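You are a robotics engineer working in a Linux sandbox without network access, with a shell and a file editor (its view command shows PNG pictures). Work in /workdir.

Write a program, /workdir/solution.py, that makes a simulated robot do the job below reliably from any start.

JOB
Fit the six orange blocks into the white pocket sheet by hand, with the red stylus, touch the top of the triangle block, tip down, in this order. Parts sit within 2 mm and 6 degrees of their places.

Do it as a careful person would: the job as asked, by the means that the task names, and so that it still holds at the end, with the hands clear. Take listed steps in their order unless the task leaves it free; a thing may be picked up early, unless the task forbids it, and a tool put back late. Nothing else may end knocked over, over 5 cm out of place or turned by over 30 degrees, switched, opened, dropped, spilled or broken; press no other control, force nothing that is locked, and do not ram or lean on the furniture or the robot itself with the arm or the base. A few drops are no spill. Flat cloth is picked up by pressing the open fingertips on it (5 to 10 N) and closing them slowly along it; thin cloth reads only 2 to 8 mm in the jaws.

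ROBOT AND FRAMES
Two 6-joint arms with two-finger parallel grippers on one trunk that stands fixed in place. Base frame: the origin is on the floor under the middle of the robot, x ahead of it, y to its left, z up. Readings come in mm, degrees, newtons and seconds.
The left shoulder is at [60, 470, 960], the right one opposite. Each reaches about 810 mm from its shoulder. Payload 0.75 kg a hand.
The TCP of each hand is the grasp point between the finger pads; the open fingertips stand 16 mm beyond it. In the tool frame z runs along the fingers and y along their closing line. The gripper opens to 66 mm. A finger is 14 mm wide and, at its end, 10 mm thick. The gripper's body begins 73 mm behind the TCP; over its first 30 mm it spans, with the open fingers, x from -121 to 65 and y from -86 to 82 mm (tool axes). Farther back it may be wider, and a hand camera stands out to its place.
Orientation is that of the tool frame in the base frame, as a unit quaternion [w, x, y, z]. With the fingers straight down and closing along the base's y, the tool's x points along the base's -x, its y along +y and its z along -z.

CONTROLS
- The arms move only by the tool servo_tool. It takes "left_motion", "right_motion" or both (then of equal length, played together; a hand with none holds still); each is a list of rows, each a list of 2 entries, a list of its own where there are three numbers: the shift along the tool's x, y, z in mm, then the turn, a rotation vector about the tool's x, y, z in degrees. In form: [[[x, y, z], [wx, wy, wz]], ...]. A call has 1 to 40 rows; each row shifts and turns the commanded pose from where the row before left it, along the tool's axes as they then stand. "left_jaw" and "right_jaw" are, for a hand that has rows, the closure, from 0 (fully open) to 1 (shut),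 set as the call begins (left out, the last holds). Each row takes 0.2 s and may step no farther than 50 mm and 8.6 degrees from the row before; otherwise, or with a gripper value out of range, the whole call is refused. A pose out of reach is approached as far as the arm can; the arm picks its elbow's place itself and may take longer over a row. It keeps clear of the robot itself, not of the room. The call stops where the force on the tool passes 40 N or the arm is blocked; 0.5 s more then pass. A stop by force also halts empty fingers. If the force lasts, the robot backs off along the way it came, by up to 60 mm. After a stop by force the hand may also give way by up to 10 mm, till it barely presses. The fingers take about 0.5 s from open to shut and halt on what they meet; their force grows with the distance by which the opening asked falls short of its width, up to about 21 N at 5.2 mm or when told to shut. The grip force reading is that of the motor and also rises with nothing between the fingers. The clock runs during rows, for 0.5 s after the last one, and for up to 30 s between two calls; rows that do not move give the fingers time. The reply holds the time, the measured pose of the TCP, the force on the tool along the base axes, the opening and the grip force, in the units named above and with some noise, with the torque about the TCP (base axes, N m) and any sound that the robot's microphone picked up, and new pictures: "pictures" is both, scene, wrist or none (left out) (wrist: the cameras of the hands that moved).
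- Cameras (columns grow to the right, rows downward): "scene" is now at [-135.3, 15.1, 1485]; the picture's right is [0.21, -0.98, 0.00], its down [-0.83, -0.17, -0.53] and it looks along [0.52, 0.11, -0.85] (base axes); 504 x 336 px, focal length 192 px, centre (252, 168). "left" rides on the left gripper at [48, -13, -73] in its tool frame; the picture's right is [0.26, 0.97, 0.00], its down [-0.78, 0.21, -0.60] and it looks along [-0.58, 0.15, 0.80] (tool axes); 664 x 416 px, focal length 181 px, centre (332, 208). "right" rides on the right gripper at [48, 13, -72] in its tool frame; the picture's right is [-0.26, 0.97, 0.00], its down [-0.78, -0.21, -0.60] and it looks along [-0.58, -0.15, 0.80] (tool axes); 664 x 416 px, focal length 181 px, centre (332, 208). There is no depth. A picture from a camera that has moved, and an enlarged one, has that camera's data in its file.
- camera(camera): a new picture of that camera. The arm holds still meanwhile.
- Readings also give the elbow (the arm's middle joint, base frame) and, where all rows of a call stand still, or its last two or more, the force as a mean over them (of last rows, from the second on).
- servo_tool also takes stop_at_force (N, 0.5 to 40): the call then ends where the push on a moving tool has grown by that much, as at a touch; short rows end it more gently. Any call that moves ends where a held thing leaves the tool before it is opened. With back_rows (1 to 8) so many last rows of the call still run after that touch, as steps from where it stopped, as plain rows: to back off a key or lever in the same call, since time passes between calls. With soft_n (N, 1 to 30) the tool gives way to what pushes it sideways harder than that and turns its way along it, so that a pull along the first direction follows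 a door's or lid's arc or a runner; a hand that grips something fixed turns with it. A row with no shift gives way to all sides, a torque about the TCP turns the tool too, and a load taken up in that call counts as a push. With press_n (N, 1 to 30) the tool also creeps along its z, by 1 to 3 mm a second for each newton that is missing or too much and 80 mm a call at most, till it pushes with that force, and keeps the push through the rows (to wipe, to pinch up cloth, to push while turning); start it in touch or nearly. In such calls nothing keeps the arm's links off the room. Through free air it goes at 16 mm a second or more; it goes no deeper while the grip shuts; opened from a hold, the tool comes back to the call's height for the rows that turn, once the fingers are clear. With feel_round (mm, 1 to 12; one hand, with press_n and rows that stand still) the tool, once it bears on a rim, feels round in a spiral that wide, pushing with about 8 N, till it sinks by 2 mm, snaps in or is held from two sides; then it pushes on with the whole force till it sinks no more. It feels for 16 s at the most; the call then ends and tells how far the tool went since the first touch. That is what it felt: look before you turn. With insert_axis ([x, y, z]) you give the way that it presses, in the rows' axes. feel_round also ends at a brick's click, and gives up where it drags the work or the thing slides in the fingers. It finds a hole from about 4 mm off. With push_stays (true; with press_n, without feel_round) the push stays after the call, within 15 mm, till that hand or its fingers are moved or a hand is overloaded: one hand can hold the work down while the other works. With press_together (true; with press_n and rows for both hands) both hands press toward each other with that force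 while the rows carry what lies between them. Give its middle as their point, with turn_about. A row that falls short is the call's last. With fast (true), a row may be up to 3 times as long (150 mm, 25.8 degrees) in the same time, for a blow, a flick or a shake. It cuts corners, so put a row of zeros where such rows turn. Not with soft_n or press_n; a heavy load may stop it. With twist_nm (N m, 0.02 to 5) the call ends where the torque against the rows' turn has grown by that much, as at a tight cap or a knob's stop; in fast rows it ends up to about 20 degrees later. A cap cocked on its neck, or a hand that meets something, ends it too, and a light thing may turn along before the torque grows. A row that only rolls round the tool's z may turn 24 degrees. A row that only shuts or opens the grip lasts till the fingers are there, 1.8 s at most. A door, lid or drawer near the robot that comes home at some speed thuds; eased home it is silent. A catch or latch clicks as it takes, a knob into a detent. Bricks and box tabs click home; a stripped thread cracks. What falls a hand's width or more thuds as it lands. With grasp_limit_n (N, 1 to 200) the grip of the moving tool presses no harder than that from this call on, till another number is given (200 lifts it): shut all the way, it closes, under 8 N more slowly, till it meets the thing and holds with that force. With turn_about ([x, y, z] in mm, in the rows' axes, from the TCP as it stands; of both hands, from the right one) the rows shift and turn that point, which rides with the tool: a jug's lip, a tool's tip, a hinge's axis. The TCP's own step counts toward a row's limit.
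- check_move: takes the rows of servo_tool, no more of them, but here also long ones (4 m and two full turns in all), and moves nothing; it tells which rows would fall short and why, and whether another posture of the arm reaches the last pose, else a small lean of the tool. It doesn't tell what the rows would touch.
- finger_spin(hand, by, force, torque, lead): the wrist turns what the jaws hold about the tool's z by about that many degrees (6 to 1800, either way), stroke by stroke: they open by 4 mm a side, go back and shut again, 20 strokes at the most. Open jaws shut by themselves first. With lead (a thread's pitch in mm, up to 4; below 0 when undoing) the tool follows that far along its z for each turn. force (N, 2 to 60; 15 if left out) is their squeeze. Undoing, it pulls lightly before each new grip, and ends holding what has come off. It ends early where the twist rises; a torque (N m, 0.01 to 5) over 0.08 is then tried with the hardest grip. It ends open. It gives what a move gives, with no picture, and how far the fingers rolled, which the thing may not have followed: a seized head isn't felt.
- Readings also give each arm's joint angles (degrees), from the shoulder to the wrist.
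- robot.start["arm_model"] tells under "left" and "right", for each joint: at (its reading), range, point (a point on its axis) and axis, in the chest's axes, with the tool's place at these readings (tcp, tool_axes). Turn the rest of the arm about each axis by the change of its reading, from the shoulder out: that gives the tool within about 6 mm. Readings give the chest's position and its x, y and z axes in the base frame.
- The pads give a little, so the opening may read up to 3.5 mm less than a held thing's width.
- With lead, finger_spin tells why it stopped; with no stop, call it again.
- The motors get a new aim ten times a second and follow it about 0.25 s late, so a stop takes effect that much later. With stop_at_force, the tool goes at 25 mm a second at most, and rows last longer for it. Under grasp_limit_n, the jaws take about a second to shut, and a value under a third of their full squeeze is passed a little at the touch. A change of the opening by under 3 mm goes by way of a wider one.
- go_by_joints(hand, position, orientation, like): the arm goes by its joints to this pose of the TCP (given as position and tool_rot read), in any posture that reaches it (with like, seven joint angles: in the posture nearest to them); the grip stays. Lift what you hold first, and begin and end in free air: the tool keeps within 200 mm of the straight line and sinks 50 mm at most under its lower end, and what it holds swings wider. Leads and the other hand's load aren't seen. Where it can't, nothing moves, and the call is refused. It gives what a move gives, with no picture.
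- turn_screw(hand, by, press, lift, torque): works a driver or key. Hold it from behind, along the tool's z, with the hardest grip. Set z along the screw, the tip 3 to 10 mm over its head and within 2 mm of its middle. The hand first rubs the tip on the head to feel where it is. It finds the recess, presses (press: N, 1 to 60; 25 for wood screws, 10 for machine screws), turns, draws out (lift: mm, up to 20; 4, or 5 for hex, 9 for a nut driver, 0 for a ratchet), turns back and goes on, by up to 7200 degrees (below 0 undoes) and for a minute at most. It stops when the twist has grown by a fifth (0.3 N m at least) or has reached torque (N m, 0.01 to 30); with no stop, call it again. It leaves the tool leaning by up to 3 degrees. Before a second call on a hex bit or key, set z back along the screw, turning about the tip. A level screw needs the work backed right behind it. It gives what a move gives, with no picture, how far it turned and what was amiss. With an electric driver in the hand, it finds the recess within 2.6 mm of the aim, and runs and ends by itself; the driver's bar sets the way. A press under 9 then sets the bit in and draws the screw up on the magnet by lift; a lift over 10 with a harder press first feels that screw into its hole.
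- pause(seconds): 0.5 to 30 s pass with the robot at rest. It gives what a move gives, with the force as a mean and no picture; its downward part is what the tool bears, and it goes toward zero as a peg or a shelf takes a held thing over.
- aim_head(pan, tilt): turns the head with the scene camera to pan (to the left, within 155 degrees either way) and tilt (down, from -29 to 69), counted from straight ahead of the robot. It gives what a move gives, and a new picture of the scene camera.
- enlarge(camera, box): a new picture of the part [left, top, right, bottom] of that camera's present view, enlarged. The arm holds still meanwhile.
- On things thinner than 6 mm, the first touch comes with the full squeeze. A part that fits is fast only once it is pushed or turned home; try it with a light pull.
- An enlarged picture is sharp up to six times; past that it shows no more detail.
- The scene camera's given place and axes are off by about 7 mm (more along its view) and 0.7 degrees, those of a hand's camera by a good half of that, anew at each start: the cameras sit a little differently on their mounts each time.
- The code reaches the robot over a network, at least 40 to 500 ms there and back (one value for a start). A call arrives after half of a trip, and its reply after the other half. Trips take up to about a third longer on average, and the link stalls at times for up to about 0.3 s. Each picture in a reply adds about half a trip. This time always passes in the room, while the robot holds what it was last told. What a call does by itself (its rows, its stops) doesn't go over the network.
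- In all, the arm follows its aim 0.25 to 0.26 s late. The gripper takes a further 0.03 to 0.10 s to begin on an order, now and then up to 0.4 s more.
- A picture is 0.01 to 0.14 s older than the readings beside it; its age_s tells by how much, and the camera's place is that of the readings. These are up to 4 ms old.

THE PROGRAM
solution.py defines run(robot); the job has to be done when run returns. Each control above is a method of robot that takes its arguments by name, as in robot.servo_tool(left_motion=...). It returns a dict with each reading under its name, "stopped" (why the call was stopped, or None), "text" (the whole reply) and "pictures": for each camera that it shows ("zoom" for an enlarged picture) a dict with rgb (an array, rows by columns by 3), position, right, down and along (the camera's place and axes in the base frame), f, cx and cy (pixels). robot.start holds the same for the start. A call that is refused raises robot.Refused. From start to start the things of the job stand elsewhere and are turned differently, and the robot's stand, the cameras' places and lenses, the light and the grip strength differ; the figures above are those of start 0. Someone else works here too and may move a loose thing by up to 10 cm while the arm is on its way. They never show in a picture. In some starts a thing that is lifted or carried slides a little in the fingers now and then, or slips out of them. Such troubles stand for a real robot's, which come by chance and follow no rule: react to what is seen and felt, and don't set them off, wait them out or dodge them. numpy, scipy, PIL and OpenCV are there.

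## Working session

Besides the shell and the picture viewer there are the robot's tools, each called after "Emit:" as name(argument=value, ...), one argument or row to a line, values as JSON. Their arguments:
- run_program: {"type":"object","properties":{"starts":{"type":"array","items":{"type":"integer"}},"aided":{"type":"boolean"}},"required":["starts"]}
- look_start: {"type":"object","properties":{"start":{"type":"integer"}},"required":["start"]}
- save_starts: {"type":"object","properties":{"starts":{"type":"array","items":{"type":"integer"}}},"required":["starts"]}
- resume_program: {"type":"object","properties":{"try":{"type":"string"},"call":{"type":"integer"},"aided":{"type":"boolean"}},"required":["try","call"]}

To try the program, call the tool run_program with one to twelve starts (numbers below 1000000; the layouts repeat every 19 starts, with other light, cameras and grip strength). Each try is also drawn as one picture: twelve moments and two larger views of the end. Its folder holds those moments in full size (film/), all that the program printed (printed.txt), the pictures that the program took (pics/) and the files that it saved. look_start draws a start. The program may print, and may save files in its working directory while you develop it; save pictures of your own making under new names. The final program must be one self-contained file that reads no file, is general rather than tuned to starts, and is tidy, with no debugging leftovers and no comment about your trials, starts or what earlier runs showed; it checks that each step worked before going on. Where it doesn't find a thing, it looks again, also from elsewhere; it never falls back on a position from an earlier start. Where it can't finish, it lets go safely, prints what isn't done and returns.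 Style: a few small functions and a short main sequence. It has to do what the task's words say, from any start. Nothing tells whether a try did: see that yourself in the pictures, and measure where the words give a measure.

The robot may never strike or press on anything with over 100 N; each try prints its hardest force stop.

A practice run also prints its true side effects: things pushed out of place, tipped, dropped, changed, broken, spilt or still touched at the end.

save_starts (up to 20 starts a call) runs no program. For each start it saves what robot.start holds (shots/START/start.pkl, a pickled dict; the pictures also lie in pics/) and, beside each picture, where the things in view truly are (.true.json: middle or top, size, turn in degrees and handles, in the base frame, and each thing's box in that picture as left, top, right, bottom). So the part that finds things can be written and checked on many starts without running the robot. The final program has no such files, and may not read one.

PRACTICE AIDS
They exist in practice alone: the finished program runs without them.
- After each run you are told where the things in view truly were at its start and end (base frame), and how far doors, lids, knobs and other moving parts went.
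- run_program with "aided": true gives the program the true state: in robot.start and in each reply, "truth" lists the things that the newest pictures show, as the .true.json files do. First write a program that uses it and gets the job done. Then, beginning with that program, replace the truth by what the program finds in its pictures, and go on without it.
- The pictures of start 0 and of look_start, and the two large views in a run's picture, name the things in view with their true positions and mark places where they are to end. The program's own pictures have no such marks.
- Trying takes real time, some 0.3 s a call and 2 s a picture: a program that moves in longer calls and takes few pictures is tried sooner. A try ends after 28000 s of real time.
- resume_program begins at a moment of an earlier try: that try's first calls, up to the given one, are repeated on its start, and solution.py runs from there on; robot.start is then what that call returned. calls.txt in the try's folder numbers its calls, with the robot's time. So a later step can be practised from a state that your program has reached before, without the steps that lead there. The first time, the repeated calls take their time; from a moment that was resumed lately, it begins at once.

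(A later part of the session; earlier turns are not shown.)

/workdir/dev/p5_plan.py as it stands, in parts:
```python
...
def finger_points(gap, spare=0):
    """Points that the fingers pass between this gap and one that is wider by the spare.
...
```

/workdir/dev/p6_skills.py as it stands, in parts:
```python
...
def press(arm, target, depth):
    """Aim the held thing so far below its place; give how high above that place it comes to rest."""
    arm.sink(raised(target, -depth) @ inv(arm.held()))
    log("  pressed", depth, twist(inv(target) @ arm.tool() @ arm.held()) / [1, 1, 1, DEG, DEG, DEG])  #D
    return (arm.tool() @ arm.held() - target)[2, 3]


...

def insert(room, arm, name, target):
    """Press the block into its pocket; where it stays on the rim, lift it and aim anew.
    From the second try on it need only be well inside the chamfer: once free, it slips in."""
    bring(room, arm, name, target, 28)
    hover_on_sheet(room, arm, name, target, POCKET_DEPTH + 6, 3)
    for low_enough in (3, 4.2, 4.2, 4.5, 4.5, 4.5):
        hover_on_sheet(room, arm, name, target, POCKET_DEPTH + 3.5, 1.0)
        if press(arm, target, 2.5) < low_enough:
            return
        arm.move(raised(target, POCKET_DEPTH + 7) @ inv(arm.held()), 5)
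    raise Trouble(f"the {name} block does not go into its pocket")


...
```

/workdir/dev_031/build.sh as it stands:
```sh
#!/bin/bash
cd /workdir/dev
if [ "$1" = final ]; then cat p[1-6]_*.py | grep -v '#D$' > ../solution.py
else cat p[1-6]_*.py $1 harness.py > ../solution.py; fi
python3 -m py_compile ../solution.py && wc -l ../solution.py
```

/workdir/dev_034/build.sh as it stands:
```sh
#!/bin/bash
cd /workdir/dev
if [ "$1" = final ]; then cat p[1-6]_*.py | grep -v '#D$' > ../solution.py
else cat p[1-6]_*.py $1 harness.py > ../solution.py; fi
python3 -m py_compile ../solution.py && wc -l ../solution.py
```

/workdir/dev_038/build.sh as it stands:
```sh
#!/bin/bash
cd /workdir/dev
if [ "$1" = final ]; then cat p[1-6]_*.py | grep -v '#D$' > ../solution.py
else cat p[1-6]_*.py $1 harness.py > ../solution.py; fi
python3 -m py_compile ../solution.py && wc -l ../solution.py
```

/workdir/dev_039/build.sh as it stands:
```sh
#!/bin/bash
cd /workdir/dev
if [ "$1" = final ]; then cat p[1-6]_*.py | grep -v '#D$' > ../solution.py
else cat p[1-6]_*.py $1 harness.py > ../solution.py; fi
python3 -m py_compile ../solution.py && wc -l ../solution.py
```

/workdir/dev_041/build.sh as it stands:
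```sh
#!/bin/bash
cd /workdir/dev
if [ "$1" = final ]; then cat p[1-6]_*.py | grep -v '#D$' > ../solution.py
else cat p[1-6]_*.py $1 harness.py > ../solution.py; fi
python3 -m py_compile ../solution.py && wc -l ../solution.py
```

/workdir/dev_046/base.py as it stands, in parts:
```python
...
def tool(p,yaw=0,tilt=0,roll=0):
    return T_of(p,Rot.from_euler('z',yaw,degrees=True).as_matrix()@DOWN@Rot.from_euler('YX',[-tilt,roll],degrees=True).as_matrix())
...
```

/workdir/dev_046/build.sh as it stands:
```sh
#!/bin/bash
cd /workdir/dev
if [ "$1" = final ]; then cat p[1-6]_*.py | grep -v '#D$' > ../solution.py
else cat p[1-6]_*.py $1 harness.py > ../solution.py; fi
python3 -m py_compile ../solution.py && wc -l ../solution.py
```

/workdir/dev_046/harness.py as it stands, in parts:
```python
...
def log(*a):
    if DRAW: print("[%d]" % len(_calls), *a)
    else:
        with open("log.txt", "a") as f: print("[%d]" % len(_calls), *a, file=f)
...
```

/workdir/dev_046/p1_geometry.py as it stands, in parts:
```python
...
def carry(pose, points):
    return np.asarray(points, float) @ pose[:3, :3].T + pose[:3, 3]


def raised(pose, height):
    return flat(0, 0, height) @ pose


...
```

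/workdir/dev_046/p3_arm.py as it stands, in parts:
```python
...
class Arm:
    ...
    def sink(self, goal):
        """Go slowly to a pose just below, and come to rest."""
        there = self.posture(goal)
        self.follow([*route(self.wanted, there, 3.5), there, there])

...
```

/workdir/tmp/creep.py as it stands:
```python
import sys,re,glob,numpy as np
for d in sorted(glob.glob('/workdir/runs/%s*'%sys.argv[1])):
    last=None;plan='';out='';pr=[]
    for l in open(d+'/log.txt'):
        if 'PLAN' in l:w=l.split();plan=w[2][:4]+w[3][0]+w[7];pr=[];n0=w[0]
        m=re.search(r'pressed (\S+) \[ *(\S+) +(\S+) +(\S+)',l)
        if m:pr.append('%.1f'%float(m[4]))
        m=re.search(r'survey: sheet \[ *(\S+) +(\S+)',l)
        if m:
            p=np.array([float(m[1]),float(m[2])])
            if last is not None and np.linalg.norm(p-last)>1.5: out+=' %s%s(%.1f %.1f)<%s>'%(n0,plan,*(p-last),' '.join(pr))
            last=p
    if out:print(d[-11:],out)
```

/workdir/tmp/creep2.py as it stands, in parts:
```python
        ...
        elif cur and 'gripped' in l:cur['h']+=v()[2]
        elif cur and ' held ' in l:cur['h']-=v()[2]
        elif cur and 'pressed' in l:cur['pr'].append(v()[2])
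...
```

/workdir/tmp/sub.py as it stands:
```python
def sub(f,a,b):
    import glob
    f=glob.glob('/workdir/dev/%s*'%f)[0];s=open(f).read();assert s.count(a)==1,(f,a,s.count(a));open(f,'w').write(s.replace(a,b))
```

```bash
cd /workdir/tmp; sed -i "s/elif cur and ' held ' in l/elif cur and '   held ' in l/" creep2.py; python3 creep2.py
```

```text
314
-9 0 6 mean 3.02 max 5.04 n>1.5: 5
0 0.5 15 mean 0.94 max 3.92 n>1.5: 3
0.5 1 25 mean 0.47 max 2.31 n>1.5: 2
1 1.5 28 mean 0.39 max 2.34 n>1.5: 3
1.5 2 32 mean 0.14 max 0.92 n>1.5: 0
2 2.5 45 mean 0.16 max 1.62 n>1.5: 1
2.5 3 33 mean 0.10 max 0.98 n>1.5: 0
3 4 37 mean 0.18 max 0.91 n>1.5: 0
4 12 25 mean 0.21 max 1.47 n>1.5: 0
presses 2 57 mean 0.86 max 5.52
presses 3 9 mean 1.54 max 5.08
presses 4 2 mean 3.46 max 6.03
tip 0.3 creep 2.9 n 1 tilt 16 last -0.1 034_start47[34]pent
tip -0.0 creep 3.0 n 1 tilt 8 last 0.2 038_start28[91]semi
tip -0.2 creep 2.6 n 1 tilt 16 last -0.1 038_start47[34]pent
tip 0.9 creep 2.3 n 1 tilt 8 last -0.1 040_start58[280]squa
tip 10.3 creep 6.0 n 4 tilt 0 last 4.5 040_start64[90]semi
tip -0.4 creep 4.3 n 1 tilt 0 last -0.7 041_start71[171]trap
tip 1.1 creep 2.2 n 1 tilt 0 last -0.4 041_start72[34]semi
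tip 4.5 creep 5.1 n 3 tilt 8 last 3.5 041_start72[95]diam
tip 1.3 creep 2.3 n 1 tilt 0 last -0.7 041_start75[139]trap
tip -0.0 creep 5.0 n 1 tilt 0 last -0.9 041_start77[33]diam
tip 0.3 creep 3.9 n 1 tilt 0 last -0.2 /046_start5[199]pent
tip 0.3 creep 4.2 n 2 tilt 0 last -0.4 /049_start1[425]tria
tip 1.7 creep 2.3 n 2 tilt 16 last 0.0 050_start17[335]trap
tip 0.2 creep 5.5 n 2 tilt 0 last -0.9 /050_start7[86]tria
```

```bash
cd /workdir; cp -r dev dev_050; cd tmp; python3 - <<'E'
from sub import sub
sub('p6','''def insert(room, arm, name, target):
''','''def ease_off(room, arm):
    """Lift the fingertips off the sheet, which they would drag along as they open."""
    clearance = carry(arm.tool(), finger_points(arm.gap))[:, 2].min() - room.sheet[2, 3]
    before = arm.tool()  #D
    if clearance < 1.5:
        arm.sink(raised(arm.tool(), 1.5))
    log("  eased %.1f" % clearance, (arm.tool() - before)[:3, 3])  #D


def insert(room, arm, name, target):
''')
sub('p6','''        if press(arm, target, 2.5) < low_enough:
            return
''','''        if press(arm, target, 2.5) < low_enough:
            ease_off(room, arm)
            return
''')
E
cd ..; cat > dev/t_tmp.py <<'E'

# practice only: grip low, so that the fingertips come to rest on the sheet
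GRIP_HEIGHT -= 2.2
E
dev/build.sh t_tmp.py
```

```text
1579 ../solution.py
```

Emit:
run_program(
  starts=[7,16,1,4],
  aided=true,
)

```text
start 7: the program ran to its end; ended at 408 s after 262 calls; force stops 0; side effects: none; picture: runs/051_start7/film.png
truly, at the start (base frame, mm): square block middle [415.0, -45.0, 763.0], turned -84.0 degrees; triangle block middle [273.0, -14.0, 759.0], turned 29.0 degrees; semicircle block middle [346.0, 19.0, 763.0], turned -78.0 degrees; pentagon block middle [417.0, 19.0, 763.0], turned -95.0 degrees; diamond block middle [345.0, -45.0, 763.0], turned -6.0 degrees; trapezoid block middle [403.0, -213.0, 759.0], turned -138.0 degrees; red stylus middle [524.0, -29.0, 808.0], turned -90.0 degrees; block tray middle [380.0, -45.0, 754.0], turned -90.0 degrees; power switch middle [573.0, -73.0, 805.0], turned to 12.0 degrees (shut -12.0, open 12.0); pocket sheet middle [405.0, 195.0, 756.0], turned -90.0 degrees; stop button rim middle [639.0, -96.0, 854.0], turned to -0.0 degrees (shut 0.0, open 50.0); emergency stop button middle [639.0, -96.0, 854.0], slid to -0.0 (shut 0.0, open 4.0); stylus stand middle [524.0, -29.0, 772.0], turned -90.0 degrees; right latch lever middle [571.0, 5.0, 822.0], turned to -0.0 degrees (shut 0.0, open 110.0); keypad cord middle [632.0, -200.0, 760.0]; capture key middle [636.0, -269.0, 776.0], slid to -0.0 (shut 0.0, open 3.0)
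truly, at the end (base frame, mm): square block middle [371.0, 265.0, 765.0], turned 57.0 degrees; triangle block middle [438.0, 199.0, 765.0], turned 54.0 degrees; semicircle block middle [443.0, 125.0, 765.0], turned -128.0 degrees; pentagon block middle [370.0, 127.0, 765.0], turned 2.0 degrees; diamond block middle [443.0, 265.0, 765.0], turned -38.0 degrees; trapezoid block middle [370.0, 196.0, 765.0], turned -62.0 degrees; red stylus middle [521.0, -26.0, 808.0], turned -90.0 degrees; left latch lever middle [571.0, 325.0, 822.0], turned to -0.0 degrees (shut 0.0, open 110.0); left latch loop middle [571.0, 325.0, 809.0], turned to 0.0 degrees (shut 0.0, open 170.0); touch pointer middle [585.0, -525.0, 755.0], turned -90.0 degrees; pocket sheet middle [406.0, 195.0, 756.0], turned -90.0 degrees; memory stick middle [644.0, -423.0, 754.0], turned -82.0 degrees
truly, parts that move: power switch turns from -12 (shut) to 12 (open) degrees: 12 at the start, 12 to 12 on the way, 12 at the end; stop button rim turns from 0 (shut) to 50 (open) degrees: -0 at the start, -0 to -0 on the way, -0 at the end; emergency stop button slides from 0 (shut) to 4 (open) mm: -0 at the start, -0 to -0 on the way, -0 at the end; right latch lever turns from 0 (shut) to 110 (open) degrees: -0 at the start, -0 to -0 on the way, -0 at the end; capture key slides from 0 (shut) to 3 (open) mm: -0 at the start, -0 to -0 on the way, -0 at the end; left latch lever turns from 0 (shut) to 110 (open) degrees: -0 at the start, -0 to -0 on the way, -0 at the end; left latch loop turns from 0 (shut) to 170 (open) degrees: 0 at the start, 0 to 0 on the way, 0 at the end; save key slides from 0 (shut) to 3 (open) mm: -0 at the start, -0 to -0 on the way, -0 at the end
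Done.
real time 379 s, calls 262, pictures 108

start 16: the program ran to its end; ended at 476 s after 297 calls; force stops 0; side effects: none; picture: runs/051_start16/film.png
truly, at the start (base frame, mm): square block middle [370.0, -104.0, 763.0], turned -64.0 degrees; triangle block middle [257.0, -147.0, 759.0], turned 34.0 degrees; semicircle block middle [222.0, -24.0, 759.0], turned 37.0 degrees; pentagon block middle [322.0, 39.0, 763.0], turned -165.0 degrees; diamond block middle [300.0, -33.0, 763.0], turned -7.0 degrees; trapezoid block middle [468.0, -187.0, 759.0], turned -172.0 degrees; red stylus middle [474.0, -47.0, 808.0], turned -69.0 degrees; pocket sheet middle [355.0, 195.0, 756.0], turned -90.0 degrees; stop button rim middle [589.0, -96.0, 854.0], turned to -0.0 degrees (shut 0.0, open 50.0); power switch middle [523.0, -73.0, 805.0], turned to 12.0 degrees (shut -12.0, open 12.0); carrying handle middle [519.0, 165.0, 789.0], turned to -0.0 degrees (shut 0.0, open 90.0); block tray middle [335.0, -33.0, 754.0], turned -91.0 degrees; stylus stand middle [474.0, -47.0, 772.0], turned -69.0 degrees; right latch lever middle [521.0, 5.0, 822.0], turned to -0.0 degrees (shut 0.0, open 110.0); capture key middle [586.0, -269.0, 776.0], slid to -0.0 (shut 0.0, open 3.0); left latch lever middle [521.0, 325.0, 822.0], turned to -0.0 degrees (shut 0.0, open 110.0)
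truly, at the end (base frame, mm): square block middle [319.0, 268.0, 765.0], turned -124.0 degrees; triangle block middle [386.0, 200.0, 765.0], turned 53.0 degrees; semicircle block middle [391.0, 125.0, 765.0], turned -128.0 degrees; pentagon block middle [319.0, 125.0, 765.0], turned -143.0 degrees; diamond block middle [391.0, 266.0, 765.0], turned -38.0 degrees; trapezoid block middle [318.0, 197.0, 765.0], turned -62.0 degrees; red stylus middle [474.0, -47.0, 808.0], turned -81.0 degrees; left latch lever middle [521.0, 325.0, 822.0], turned to -0.0 degrees (shut 0.0, open 110.0); left latch loop middle [521.0, 325.0, 809.0], turned to 0.0 degrees (shut 0.0, open 170.0); touch pointer middle [535.0, -525.0, 755.0], turned -90.0 degrees; pocket sheet middle [354.0, 197.0, 756.0], turned -91.0 degrees; memory stick middle [594.0, -423.0, 754.0], turned -82.0 degrees; vision keypad middle [600.0, -320.0, 762.0], turned -90.0 degrees; carrying handle middle [519.0, 165.0, 789.0], turned to -0.0 degrees (shut 0.0, open 90.0)
truly, parts that move: stop button rim turns from 0 (shut) to 50 (open) degrees: -0 at the start, -0 to -0 on the way, -0 at the end; power switch turns from -12 (shut) to 12 (open) degrees: 12 at the start, 12 to 12 on the way, 12 at the end; carrying handle turns from 0 (shut) to 90 (open) degrees: -0 at the start, -0 to -0 on the way, -0 at the end; right latch lever turns from 0 (shut) to 110 (open) degrees: -0 at the start, -0 to -0 on the way, -0 at the end; capture key slides from 0 (shut) to 3 (open) mm: -0 at the start, -0 to -0 on the way, -0 at the end; left latch lever turns from 0 (shut) to 110 (open) degrees: -0 at the start, -0 to -0 on the way, -0 at the end; left latch loop turns from 0 (shut) to 170 (open) degrees: 0 at the start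, 0 to 0 on the way, 0 at the end; save key slides from 0 (shut) to 3 (open) mm: -0 at the start, -0 to -0 on the way, -0 at the end
Done.
real time 467 s, calls 297, pictures 120

start 1: the program ran to its end; ended at 585 s after 346 calls; force stops 0; side effects: none; picture: runs/051_start1/film.png
truly, at the start (base frame, mm): square block middle [482.0, -48.0, 763.0], turned -90.0 degrees; triangle block middle [347.0, -161.0, 759.0], turned -136.0 degrees; semicircle block middle [421.0, 24.0, 763.0], turned -84.0 degrees; pentagon block middle [491.0, 16.0, 763.0], turned -101.0 degrees; diamond block middle [322.0, 22.0, 759.0], turned 108.0 degrees; trapezoid block middle [428.0, -208.0, 759.0], turned 16.0 degrees; red stylus middle [581.0, -42.0, 808.0], turned -100.0 degrees; pocket sheet middle [455.0, 195.0, 756.0], turned -90.0 degrees; block tray middle [448.0, -44.0, 754.0], turned -96.0 degrees; carrying handle middle [619.0, 165.0, 789.0], turned to -0.0 degrees (shut 0.0, open 90.0); right latch lever middle [621.0, 5.0, 822.0], turned to -0.0 degrees (shut 0.0, open 110.0); right latch loop middle [621.0, 5.0, 809.0], turned to 0.0 degrees (shut 0.0, open 170.0); stylus stand middle [581.0, -42.0, 772.0], turned -100.0 degrees; left latch lever middle [621.0, 325.0, 822.0], turned to -0.0 degrees (shut 0.0, open 110.0); left latch loop middle [621.0, 325.0, 809.0], turned to 0.0 degrees (shut 0.0, open 170.0); power switch middle [623.0, -73.0, 805.0], turned to 12.0 degrees (shut -12.0, open 12.0)
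truly, at the end (base frame, mm): square block middle [421.0, 263.0, 765.0], turned -33.0 degrees; triangle block middle [499.0, 197.0, 765.0], turned -65.0 degrees; semicircle block middle [495.0, 124.0, 765.0], turned -127.0 degrees; pentagon block middle [424.0, 124.0, 765.0], turned -70.0 degrees; diamond block middle [492.0, 264.0, 765.0], turned 142.0 degrees; trapezoid block middle [421.0, 193.0, 765.0], turned -61.0 degrees; red stylus middle [582.0, -42.0, 808.0], turned -99.0 degrees; left latch lever middle [621.0, 325.0, 822.0], turned to -0.0 degrees (shut 0.0, open 110.0); left latch loop middle [621.0, 325.0, 809.0], turned to 0.0 degrees (shut 0.0, open 170.0); pocket sheet middle [457.0, 194.0, 756.0], turned -89.0 degrees; touch pointer middle [635.0, -525.0, 755.0], turned -90.0 degrees
truly, parts that move: carrying handle turns from 0 (shut) to 90 (open) degrees: -0 at the start, -0 to -0 on the way, -0 at the end; right latch lever turns from 0 (shut) to 110 (open) degrees: -0 at the start, -0 to -0 on the way, -0 at the end; right latch loop turns from 0 (shut) to 170 (open) degrees: 0 at the start, 0 to 0 on the way, 0 at the end; left latch lever turns from 0 (shut) to 110 (open) degrees: -0 at the start, -0 to -0 on the way, -0 at the end; left latch loop turns from 0 (shut) to 170 (open) degrees: 0 at the start, 0 to 0 on the way, 0 at the end; power switch turns from -12 (shut) to 12 (open) degrees: 12 at the start, 12 to 12 on the way, 12 at the end; stop button rim turns from 0 (shut) to 50 (open) degrees: -0 at the start, -0 to -0 on the way, -0 at the end; emergency stop button slides from 0 (shut) to 4 (open) mm: -0 at the start, -0 to -0 on the way, -0 at the end
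Done.
real time 578 s, calls 346, pictures 133

start 4: the program ran to its end; ended at 876 s after 522 calls; force stops 0; side effects: none; picture: runs/051_start4/film.png
truly, at the start (base frame, mm): square block middle [428.0, -189.0, 759.0], turned 106.0 degrees; triangle block middle [333.0, -313.0, 759.0], turned -33.0 degrees; semicircle block middle [228.0, -117.0, 759.0], turned -88.0 degrees; pentagon block middle [371.0, -103.0, 763.0], turned 97.0 degrees; diamond block middle [295.0, -145.0, 763.0], turned -6.0 degrees; trapezoid block middle [365.0, -209.0, 763.0], turned -104.0 degrees; red stylus middle [466.0, -119.0, 808.0], turned -92.0 degrees; pocket sheet middle [355.0, 95.0, 756.0], turned -90.0 degrees; carrying handle middle [519.0, 65.0, 789.0], turned to -0.0 degrees (shut 0.0, open 90.0); right latch lever middle [521.0, -95.0, 822.0], turned to -0.0 degrees (shut 0.0, open 110.0); block tray middle [330.0, -145.0, 754.0], turned -90.0 degrees; stylus stand middle [466.0, -119.0, 772.0], turned -92.0 degrees; left latch lever middle [521.0, 225.0, 822.0], turned to -0.0 degrees (shut 0.0, open 110.0); left latch loop middle [521.0, 225.0, 809.0], turned to 0.0 degrees (shut 0.0, open 170.0); stop button rim middle [589.0, -196.0, 854.0], turned to -0.0 degrees (shut 0.0, open 50.0); emergency stop button middle [589.0, -196.0, 854.0], slid to -0.0 (shut 0.0, open 4.0)
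truly, at the end (base frame, mm): square block middle [324.0, 164.0, 765.0], turned -34.0 degrees; triangle block middle [390.0, 97.0, 765.0], turned 53.0 degrees; semicircle block middle [395.0, 22.0, 765.0], turned -129.0 degrees; pentagon block middle [320.0, 22.0, 765.0], turned 145.0 degrees; diamond block middle [396.0, 163.0, 765.0], turned 142.0 degrees; trapezoid block middle [323.0, 94.0, 765.0], turned -63.0 degrees; red stylus middle [466.0, -120.0, 808.0], turned -96.0 degrees; save key middle [586.0, -471.0, 776.0], slid to -0.0 (shut 0.0, open 3.0); left latch lever middle [521.0, 225.0, 822.0], turned to -0.0 degrees (shut 0.0, open 110.0); teach key middle [586.0, -403.0, 776.0], slid to -0.0 (shut 0.0, open 3.0); touch pointer middle [535.0, -625.0, 755.0], turned -90.0 degrees; left latch loop middle [521.0, 225.0, 809.0], turned to 0.0 degrees (shut 0.0, open 170.0); capture key middle [586.0, -369.0, 776.0], slid to -0.0 (shut 0.0, open 3.0); vision keypad middle [600.0, -420.0, 762.0], turned -90.0 degrees; memory stick middle [594.0, -523.0, 754.0], turned -82.0 degrees; keypad cord middle [582.0, -300.0, 760.0]
truly, parts that move: carrying handle turns from 0 (shut) to 90 (open) degrees: -0 at the start, -0 to -0 on the way, -0 at the end; right latch lever turns from 0 (shut) to 110 (open) degrees: -0 at the start, -0 to -0 on the way, -0 at the end; left latch lever turns from 0 (shut) to 110 (open) degrees: -0 at the start, -0 to -0 on the way, -0 at the end; left latch loop turns from 0 (shut) to 170 (open) degrees: 0 at the start, 0 to 0 on the way, 0 at the end; stop button rim turns from 0 (shut) to 50 (open) degrees: -0 at the start, -0 to -0 on the way, -0 at the end; emergency stop button slides from 0 (shut) to 4 (open) mm: -0 at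 the start, -0 to -0 on the way, -0 at the end; power switch turns from -12 (shut) to 12 (open) degrees: 12 at the start, 12 to 12 on the way, 12 at the end; capture key slides from 0 (shut) to 3 (open) mm: -0 at the start, -0 to -0 on the way, -0 at the end
Trouble: the semicircle block is not where it was seen
Trouble: the left arm does not reach there
Trouble: the semicircle block is not where it was seen
Trouble: the fingers landed on something
Trouble: the left arm does not reach there
Trouble: the semicircle block is not where it was seen
Trouble: the left arm does not reach there
Trouble: the left arm does not reach there
Trouble: the semicircle block is not where it was seen
Trouble: the fingers landed on something
Done.
real time 1019 s, calls 522, pictures 227
```

```bash
cd /workdir; grep -h eased runs/051*/log.txt | cut -c1-60 | paste - - ; python3 tmp/creep.py 051; grep -E "PLAN|TROUBLE|semicircle|LOOKOUT|sunk|gripped" runs/051_start4/log.txt | grep -v -E "sits|survey|stance" | cut -c1-120 | sed 's/semicircle/semi/'
```

```text
[53]   eased 0.2 [-0.68 -0.04  2.1 ]	[94]   eased 3.3 [0. 0. 0.]
[126]   eased 0.4 [ 1.16 -1.7   3.41]	[180]   eased 0.2 [-0.75  0.79  3.61]
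[236]   eased 0.4 [-0.6   0.15  0.59]	[294]   eased 1.6 [0. 0. 0.]
[53]   eased -0.3 [-0.84  1.68  2.16]	[84]   eased -0.3 [ 1.4  -1.34  2.41]
[112]   eased 2.9 [0. 0. 0.]	[143]   eased 1.3 [ 1.68 -0.47  2.73]
[197]   eased 4.7 [0. 0. 0.]	[250]   eased 0.1 [-0.22  0.09  2.  ]
[56]   eased 0.4 [0.02 0.19 1.29]	[89]   eased 2.3 [0. 0. 0.]
[121]   eased -1.0 [1.3  2.2  6.48]	[350]   eased -0.4 [-0.49 -0.32  0.39]
[426]   eased 2.2 [0. 0. 0.]	[479]   eased 0.5 [-0.51  0.03  1.43]
[51]   eased -0.1 [-0.2   0.19  1.61]	[79]   eased -0.1 [-0.62  0.38  0.8 ]
[109]   eased 0.3 [ 0.98 -0.74  1.72]	[137]   eased 0.3 [ 1.   -0.6   1.11]
[167]   eased 0.8 [ 0.48 -0.31  2.69]	[218]   eased 0.3 [-0.91  1.19  2.  ]
/051_start1  [62]semil0(2.2 -1.7)<3.1 4.7 3.2>
/051_start4  [66]trapr8(0.1 1.8)<1.4> [191]semil16(2.0 -2.4)<> [366]semil16(1.3 -1.9)<>
/051_start7  [146]squal16(1.7 -0.7)<1.6>
[9]   semi 0.98 [ 226.81 -106.83  754.25] yaw -86.8 lean 0.1  next 0.55
[33]   semi 0.97 [ 226.67 -106.76  754.39] yaw -86.4 lean 0.1  next 0.55
[34] PLAN pentagon right cost 0.2 tilt 0 [317.28  35.13 761.89]  lean 0
[41]   sunk [-1.2  -0.02  0.31]
[42]   gripped gap 36.9 of 38.0 [-1.75  0.46  0.17]
[65]   semi 0.98 [ 226.78 -106.76  754.35] yaw -86.7 lean 0.1  next 0.53
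[66] PLAN trapezoid right cost 1.6 tilt 8 [317.05 105.12 761.89]  lean 0
[73]   sunk [-0.54  1.25  0.37]
[74]   gripped gap 39.5 of 40.9 [0.11 0.59 0.41]
[98]   semi 0.95 [ 226.78 -106.76  754.39] yaw -86.7 lean 0.1  next 0.41
[99] PLAN semi right cost 4.2 tilt 8 [388.92  36.85 761.89]  lean 0
[103]   see semi 1.00 [-1.03  0.4  -0.67] [-0.07  0.03 -0.74]
[105]   see semi 0.93 [-0.28  0.09  0.19] [ 0.02  0.06 -0.16]
[107]   sunk [-1.43 -1.87 -0.68]
[108]   gripped gap 20.6 of 22.0 [-0.09 -0.21 -0.29]
[109]   held semi 0.98 gap 20.6 [-2.36  0.02  1.06 -0.08  0.08  0.32]
[114]   held semi 0.97 gap 20.6 [ 0.33 -0.03  0.2  -0.06  0.04  0.23]
[117]   held semi 1.00 gap 20.6 [ 0.16 -0.07  0.15 -0.07  0.02 -0.1 ]
[130]   semi 0.65 [388.17  39.35 767.75] yaw -123.2 lean 0.0  next 0.42
[131] PLAN semi right cost 0.5 tilt 8 [388.83  36.92 761.89]  lean 0
[134]   see semi 0.56 [ 0.66  0.26 -0.08] [-0.06  0.    1.72]
[134] TROUBLE the semi block is not where it was seen
[143]   semi 0.65 [388.15  39.3  767.79] yaw -123.2 lean 0.0  next 0.42
[144] LOOKOUT [388.15  39.3  767.79]
[149]   semi 0.86 [388.48  39.69 763.09] yaw -122.2 lean 17.2  next 0
[151] PLAN semi left cost 0.7 tilt 0 [388.83  36.92 761.89]  lean 0
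[154]   see semi 0.86 [-0.3  -1.29  1.99] [-13.47   0.61   0.71]
[154] TROUBLE the left arm does not reach there
[163]   semi 0.65 [388.16  39.31 767.79] yaw -123.2 lean 0.0  next 0.42
[164] LOOKOUT [388.16  39.31 767.79]
[169]   semi 0.90 [388.47  39.43 762.89] yaw -122.5 lean 16.8  next 0
[171] PLAN semi left cost 1.1 tilt 0 [388.83  36.92 761.89]  lean 0
[174]   see semi 0.43 [ 1.21 -0.49  1.7 ] [-0.01  0.01  1.25]
[174] TROUBLE the semi block is not where it was seen
[183]   semi 0.66 [388.15  39.31 767.8 ] yaw -123.3 lean 0.0  next 0.42
[184] LOOKOUT [388.15  39.31 767.8 ]
[189]   semi 0.87 [388.54  39.42 762.93] yaw -122.2 lean 16.7  next 0
[191] PLAN semi left cost 2.9 tilt 16 [388.83  36.92 761.89]  lean 0
[194]   see semi 0.82 [-0.83 -1.    1.29] [-14.34   0.4    0.43]
[196]   see semi 0.90 [-0.08  0.66  0.45] [-2.2  1.8  0.6]
[199]   sunk [ 0.59 -0.12  4.41]
[200]   sunk [ 0.9  -0.23  4.21]
[200] TROUBLE the fingers landed on something
[209]   semi 0.64 [390.02  37.16 767.71] yaw -124.3 lean 0.0  next 0.41
[210] LOOKOUT [390.02  37.16 767.71]
[215]   semi 0.87 [390.3   37.29 763.04] yaw -124.0 lean 17.4  next 0
[217] PLAN semi left cost 3.3 tilt 16 [390.65  34.41 761.89]  lean 0
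[220]   see semi 0.64 [-0.56  0.75  2.4 ] [-9.54  4.81  0.49]
[220] TROUBLE the left arm does not reach there
[229]   semi 0.74 [389.14  37.19 767.96] yaw -123.5 lean 5.7  next 0.42
[230] LOOKOUT [389.14  37.19 767.96]
[235]   semi 0.83 [390.29  37.44 762.92] yaw -123.9 lean 17.3  next 0
[237] PLAN semi right cost 3.5 tilt 8 [390.65  34.41 761.89]  lean 0
[240]   see semi 0.53 [ 0.37 -0.13  4.35] [-0.08  0.01  0.72]
[240] TROUBLE the semi block is not where it was seen
[249]   semi 0.67 [389.67  37.   768.05] yaw -124.5 lean 0.0  next 0.42
[250] LOOKOUT [389.67  37.   768.05]
[255]   semi 0.89 [390.15  37.55 763.26] yaw -124.2 lean 17.3  next 0
[257] PLAN semi left cost 3.7 tilt 0 [390.65  34.41 761.89]  lean 0
[260]   see semi 0.86 [ 0.04 -1.29  1.82] [-13.55  -0.08   1.04]
[260] TROUBLE the left arm does not reach there
[269]   semi 0.64 [390.04  37.19 767.7 ] yaw -124.3 lean 0.0  next 0.42
[270] LOOKOUT [390.04  37.19 767.7 ]
[275]   semi 0.85 [389.95  37.64 763.02] yaw -123.6 lean 17.4  next 0
[277] PLAN semi left cost 4.1 tilt 0 [390.65  34.41 761.89]  lean 0
[280]   see semi 0.61 [ 1.83 -1.71  4.96] [-1.29 10.91 -1.11]
[282]   see semi 0.97 [-3.37  2.02 -3.06] [-15.69  -8.5   -0.03]
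[282] TROUBLE the left arm does not reach there
[291]   semi 0.67 [389.69  37.01 768.04] yaw -124.5 lean 0.0  next 0.42
[292] LOOKOUT [389.69  37.01 768.04]
[298]   semi 0.83 [390.13  37.4  763.06] yaw -123.8 lean 17.2  next 0
[300] PLAN semi right cost 4.5 tilt 24 [390.65  34.41 761.89]  lean 0
[303]   see semi 0.54 [-0.95 -0.54  4.36] [-2.69 -1.77  0.79]
[303] TROUBLE the semi block is not where it was seen
[312]   semi 0.64 [390.02  37.17 767.7 ] yaw -124.3 lean 0.0  next 0.41
[313] LOOKOUT [390.02  37.17 767.7 ]
[318]   semi 0.83 [390.16  37.27 763.  ] yaw -123.7 lean 17.5  next 0
[320] PLAN triangle right cost 5.1 tilt 16 [391.13 104.41 761.89]  lean 0
[327]   sunk [-0.77  1.95 -0.16]
[328]   gripped gap 33.7 of 35.3 [-1.14  1.31 -0.56]
[358]   semi 0.67 [389.95  36.42 767.78] yaw -128.0 lean 0.0  next 0.31
[359] LOOKOUT [389.95  36.42 767.78]
[364]   semi 0.77 [390.69  36.49 762.19] yaw -128.1 lean 16.7  next 0
[366] PLAN semi left cost 5.9 tilt 16 [390.97  35.04 761.89]  lean 0
[369]   see semi 0.87 [-1.47 -1.29  1.41] [-14.59  -2.48  -0.55]
[371]   see semi 0.73 [0.18 0.72 0.59] [-0.04  0.05  0.56]
[373]   sunk [1.64 0.46 4.36]
[374]   sunk [1.85 0.37 4.29]
[374] TROUBLE the fingers landed on something
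[382] PLAN diamond right cost 4.7 tilt 0 [278.49  69.   767.89] relay lean 0
[389]   sunk [-0.74  0.86  0.52]
[390]   gripped gap 25.1 of 26.3 [-1.33  0.52  0.3 ]
[406] PLAN diamond left cost 0.4 tilt 0 [393.28 173.12 761.89]  lean 0
[413]   sunk [ 0.42 -0.22  0.39]
[414]   gripped gap 25.1 of 26.3 [ 0.41 -1.33 -0.07]
[434] PLAN square right cost 6.8 tilt 0 [278.53  68.96 767.89] relay lean 0
[442]   sunk [-3.34 -1.11 -0.64]
[443]   gripped gap 32.7 of 34.0 [-1.98 -0.46 -0.75]
[459] PLAN square left cost 0.4 tilt 0 [321.38 173.62 761.89]  lean 0
[466]   sunk [1.05 0.03 0.7 ]
[467]   gripped gap 33.0 of 34.0 [0.8  0.73 0.57]
[486] PLAN stylus right cost 1.1 tilt 32 [392.74 103.22 779.89]  lean 0
[494]   sunk [-0.44 -0.36 -0.36]
[495]   gripped gap 11.6 of 12.5 [-0.48 -0.29 -0.43]
```

```bash
cd /workdir; cp dev_050/p6_skills.py dev/p6_skills.py; grep -n "^def \|^class " dev/p2_vision.py; sed -n '/^def fit_solid/,$p' dev/p2_vision.py
```

```text
7:def solid(corners, pitch=2.0):
16:def sheet_model(seen, pitch=2.5):
30:def sheet_sketch(seen):
38:def tray_model(seen):
42:def stand_model(seen):
55:def fingers_model(gap):
64:def matte(colour, brightest):
72:class View:
118:def scan(view, image, model, guesses, span, cell):
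142:def relief(view, width):
150:def shown_edges(view, model, seen):
159:def nearest_edges(image, pixels, across, reach, signed=True):
176:def best_of(fits):
180:def fit(view, image, model, expected, cov, start=None, reach=5.0, signed=True):
203:def fit_solid(view, image, corners, starts, reaches):
211:def blobs(view, image, height):
222:def match(view, image, corners, guesses, span):
230:def search(view, image, model, pose, span, signed=True):
240:def enlarged(robot, camera, pose, points):
def fit_solid(view, image, corners, starts, reaches):
    """The best fit of a coloured solid. It keeps its lean, unless another fits clearly better."""
    model = solid(corners)
    steady, tilted = (best_of(fit(view, image, model, start, spread(4, 4, 2, tilt, tilt, 8), reach=reach)
                              for start in starts for reach in reaches) for tilt in (0.3, 6))
    return tilted if tilted.share > steady.share + 0.1 else steady


def blobs(view, image, height):
    """Middles and radii of the coloured patches, on a plane at the given height."""
    count, labels = cv2.connectedComponents(np.uint8(image < -35))
    for label in range(1, count):
        pixels = np.argwhere(labels == label)[:, ::-1]
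        if len(pixels) >= 6:
            points = view.on_plane(pixels, height)
            middle = (points.min(0) + points.max(0)) / 2
            yield middle, norm(points - middle, axis=1).max()


def match(view, image, corners, guesses, span):
    """The best fit of a coloured solid near the guessed poses: its share and its pose in the room."""
    seen = [inv(view.pose) @ guess for guess in guesses]
    starts = [start for _, start in scan(view, image, solid(corners), seen, span, 1.2)[:3]]
    best = fit_solid(view, image, corners, starts, [view.pixel_span(seen[0], 3)])
    return best.share, view.pose @ best.seen


def search(view, image, model, pose, span, signed=True):
    """Like match, for a round thing that may be seen from the side."""
    shifts = lattice((-span, span), (-span, span), (0, 0), 4)
    starts = [inv(view.pose) @ frame(shift) @ pose for shift in shifts]
    tilt = 0.5 if upright(pose) else 4
    best = best_of(fit(view, image, model, start, spread(4, 4, 2, tilt, tilt, 0.01),
                       reach=view.pixel_span(start, 2), signed=signed) for start in starts)
    return best.share, view.pose @ best.seen


def enlarged(robot, camera, pose, points):
    """A picture enlarged round the given points, for a camera with this pose."""
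    whole = robot.start["pictures"][camera]
    size = np.array(whole["rgb"].shape[1::-1])
    seen = carry(inv(pose), points)
    pixels = seen[:, :2] / np.maximum(seen[:, 2:], 5) * whole["f"] + [whole["cx"], whole["cy"]]
    low, high = pixels.min(0).clip(0, size), pixels.max(0).clip(0, size)
    half = size / 2 * np.clip(((high - low) / size).max(), 1 / 6, 1)
    centre = np.clip((low + high) / 2, half, size - half)
    box = np.round(np.r_[centre - half, centre + half]).astype(int).tolist()
    return robot.enlarge(camera=camera, box=box)["pictures"]["zoom"]
```

```bash
cd /workdir; ls; ls dev tmp | head -100; cat dev/build.sh; wc -l dev/p*.py
```

```text
__pycache__
dev
dev_015
dev_016
dev_027
dev_031
dev_034
dev_038
dev_039
dev_041
dev_046
dev_050
pics
runs
shots
solution.py
start0
tmp
dev:
__pycache__
base.py
build.sh
harness.py
kin.py
mk_drop.sh
p1_geometry.py
p2_vision.py
p3_arm.py
p4_survey.py
p5_plan.py
p6_skills.py
replay.py
t_askew.py
t_body.py
t_drop.py
t_drop2.py
t_funnel.py
t_pad.py
t_res.py
t_tip.py
t_tip2.py
t_tmp.py
vis0.py
x1.py

tmp:
a.png
all_left.png
all_scene.png
an1.py
an2.py
an3.py
an5.py
an6.py
b.png
b1.py
b1.txt
b2.py
b3.py
b4.py
b5.py
b6.py
b7.py
b8.py
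b9.py
bias.pkl
bias.py
bias2.py
bias3.py
bulge_027_start7.pkl
bulge_027_start8.pkl
c.py
cal1.pkl
cal1.py
cal2.py
cal3.pkl
cal3.py
cal4.py
creep.py
creep2.py
draw
draw0
draw13
draw19
draw4
draw5
draw9
e1.py
e2.py
e3.py
e4.py
e5.py
e6.py
e7.py
e8.py
e9.py
final_a.py
g.py
h.py
j1.py
j2.py
k1.py
k10.pkl
k10.py
k11.py
k12.py
k13.py
k14.py
k15.py
k16.py
k16a.txt
k16b.txt
k17.py
k18.py
k19.py
k2.py
k3.py
k4.py
#!/bin/bash
cd /workdir/dev
if [ "$1" = final ]; then cat p[1-6]_*.py | grep -v '#D$' > ../solution.py
else cat p[1-6]_*.py $1 harness.py > ../solution.py; fi
python3 -m py_compile ../solution.py && wc -l ../solution.py
  201 dev/p1_geometry.py
  250 dev/p2_vision.py
  216 dev/p3_arm.py
  226 dev/p4_survey.py
  253 dev/p5_plan.py
  378 dev/p6_skills.py
 1524 total
```

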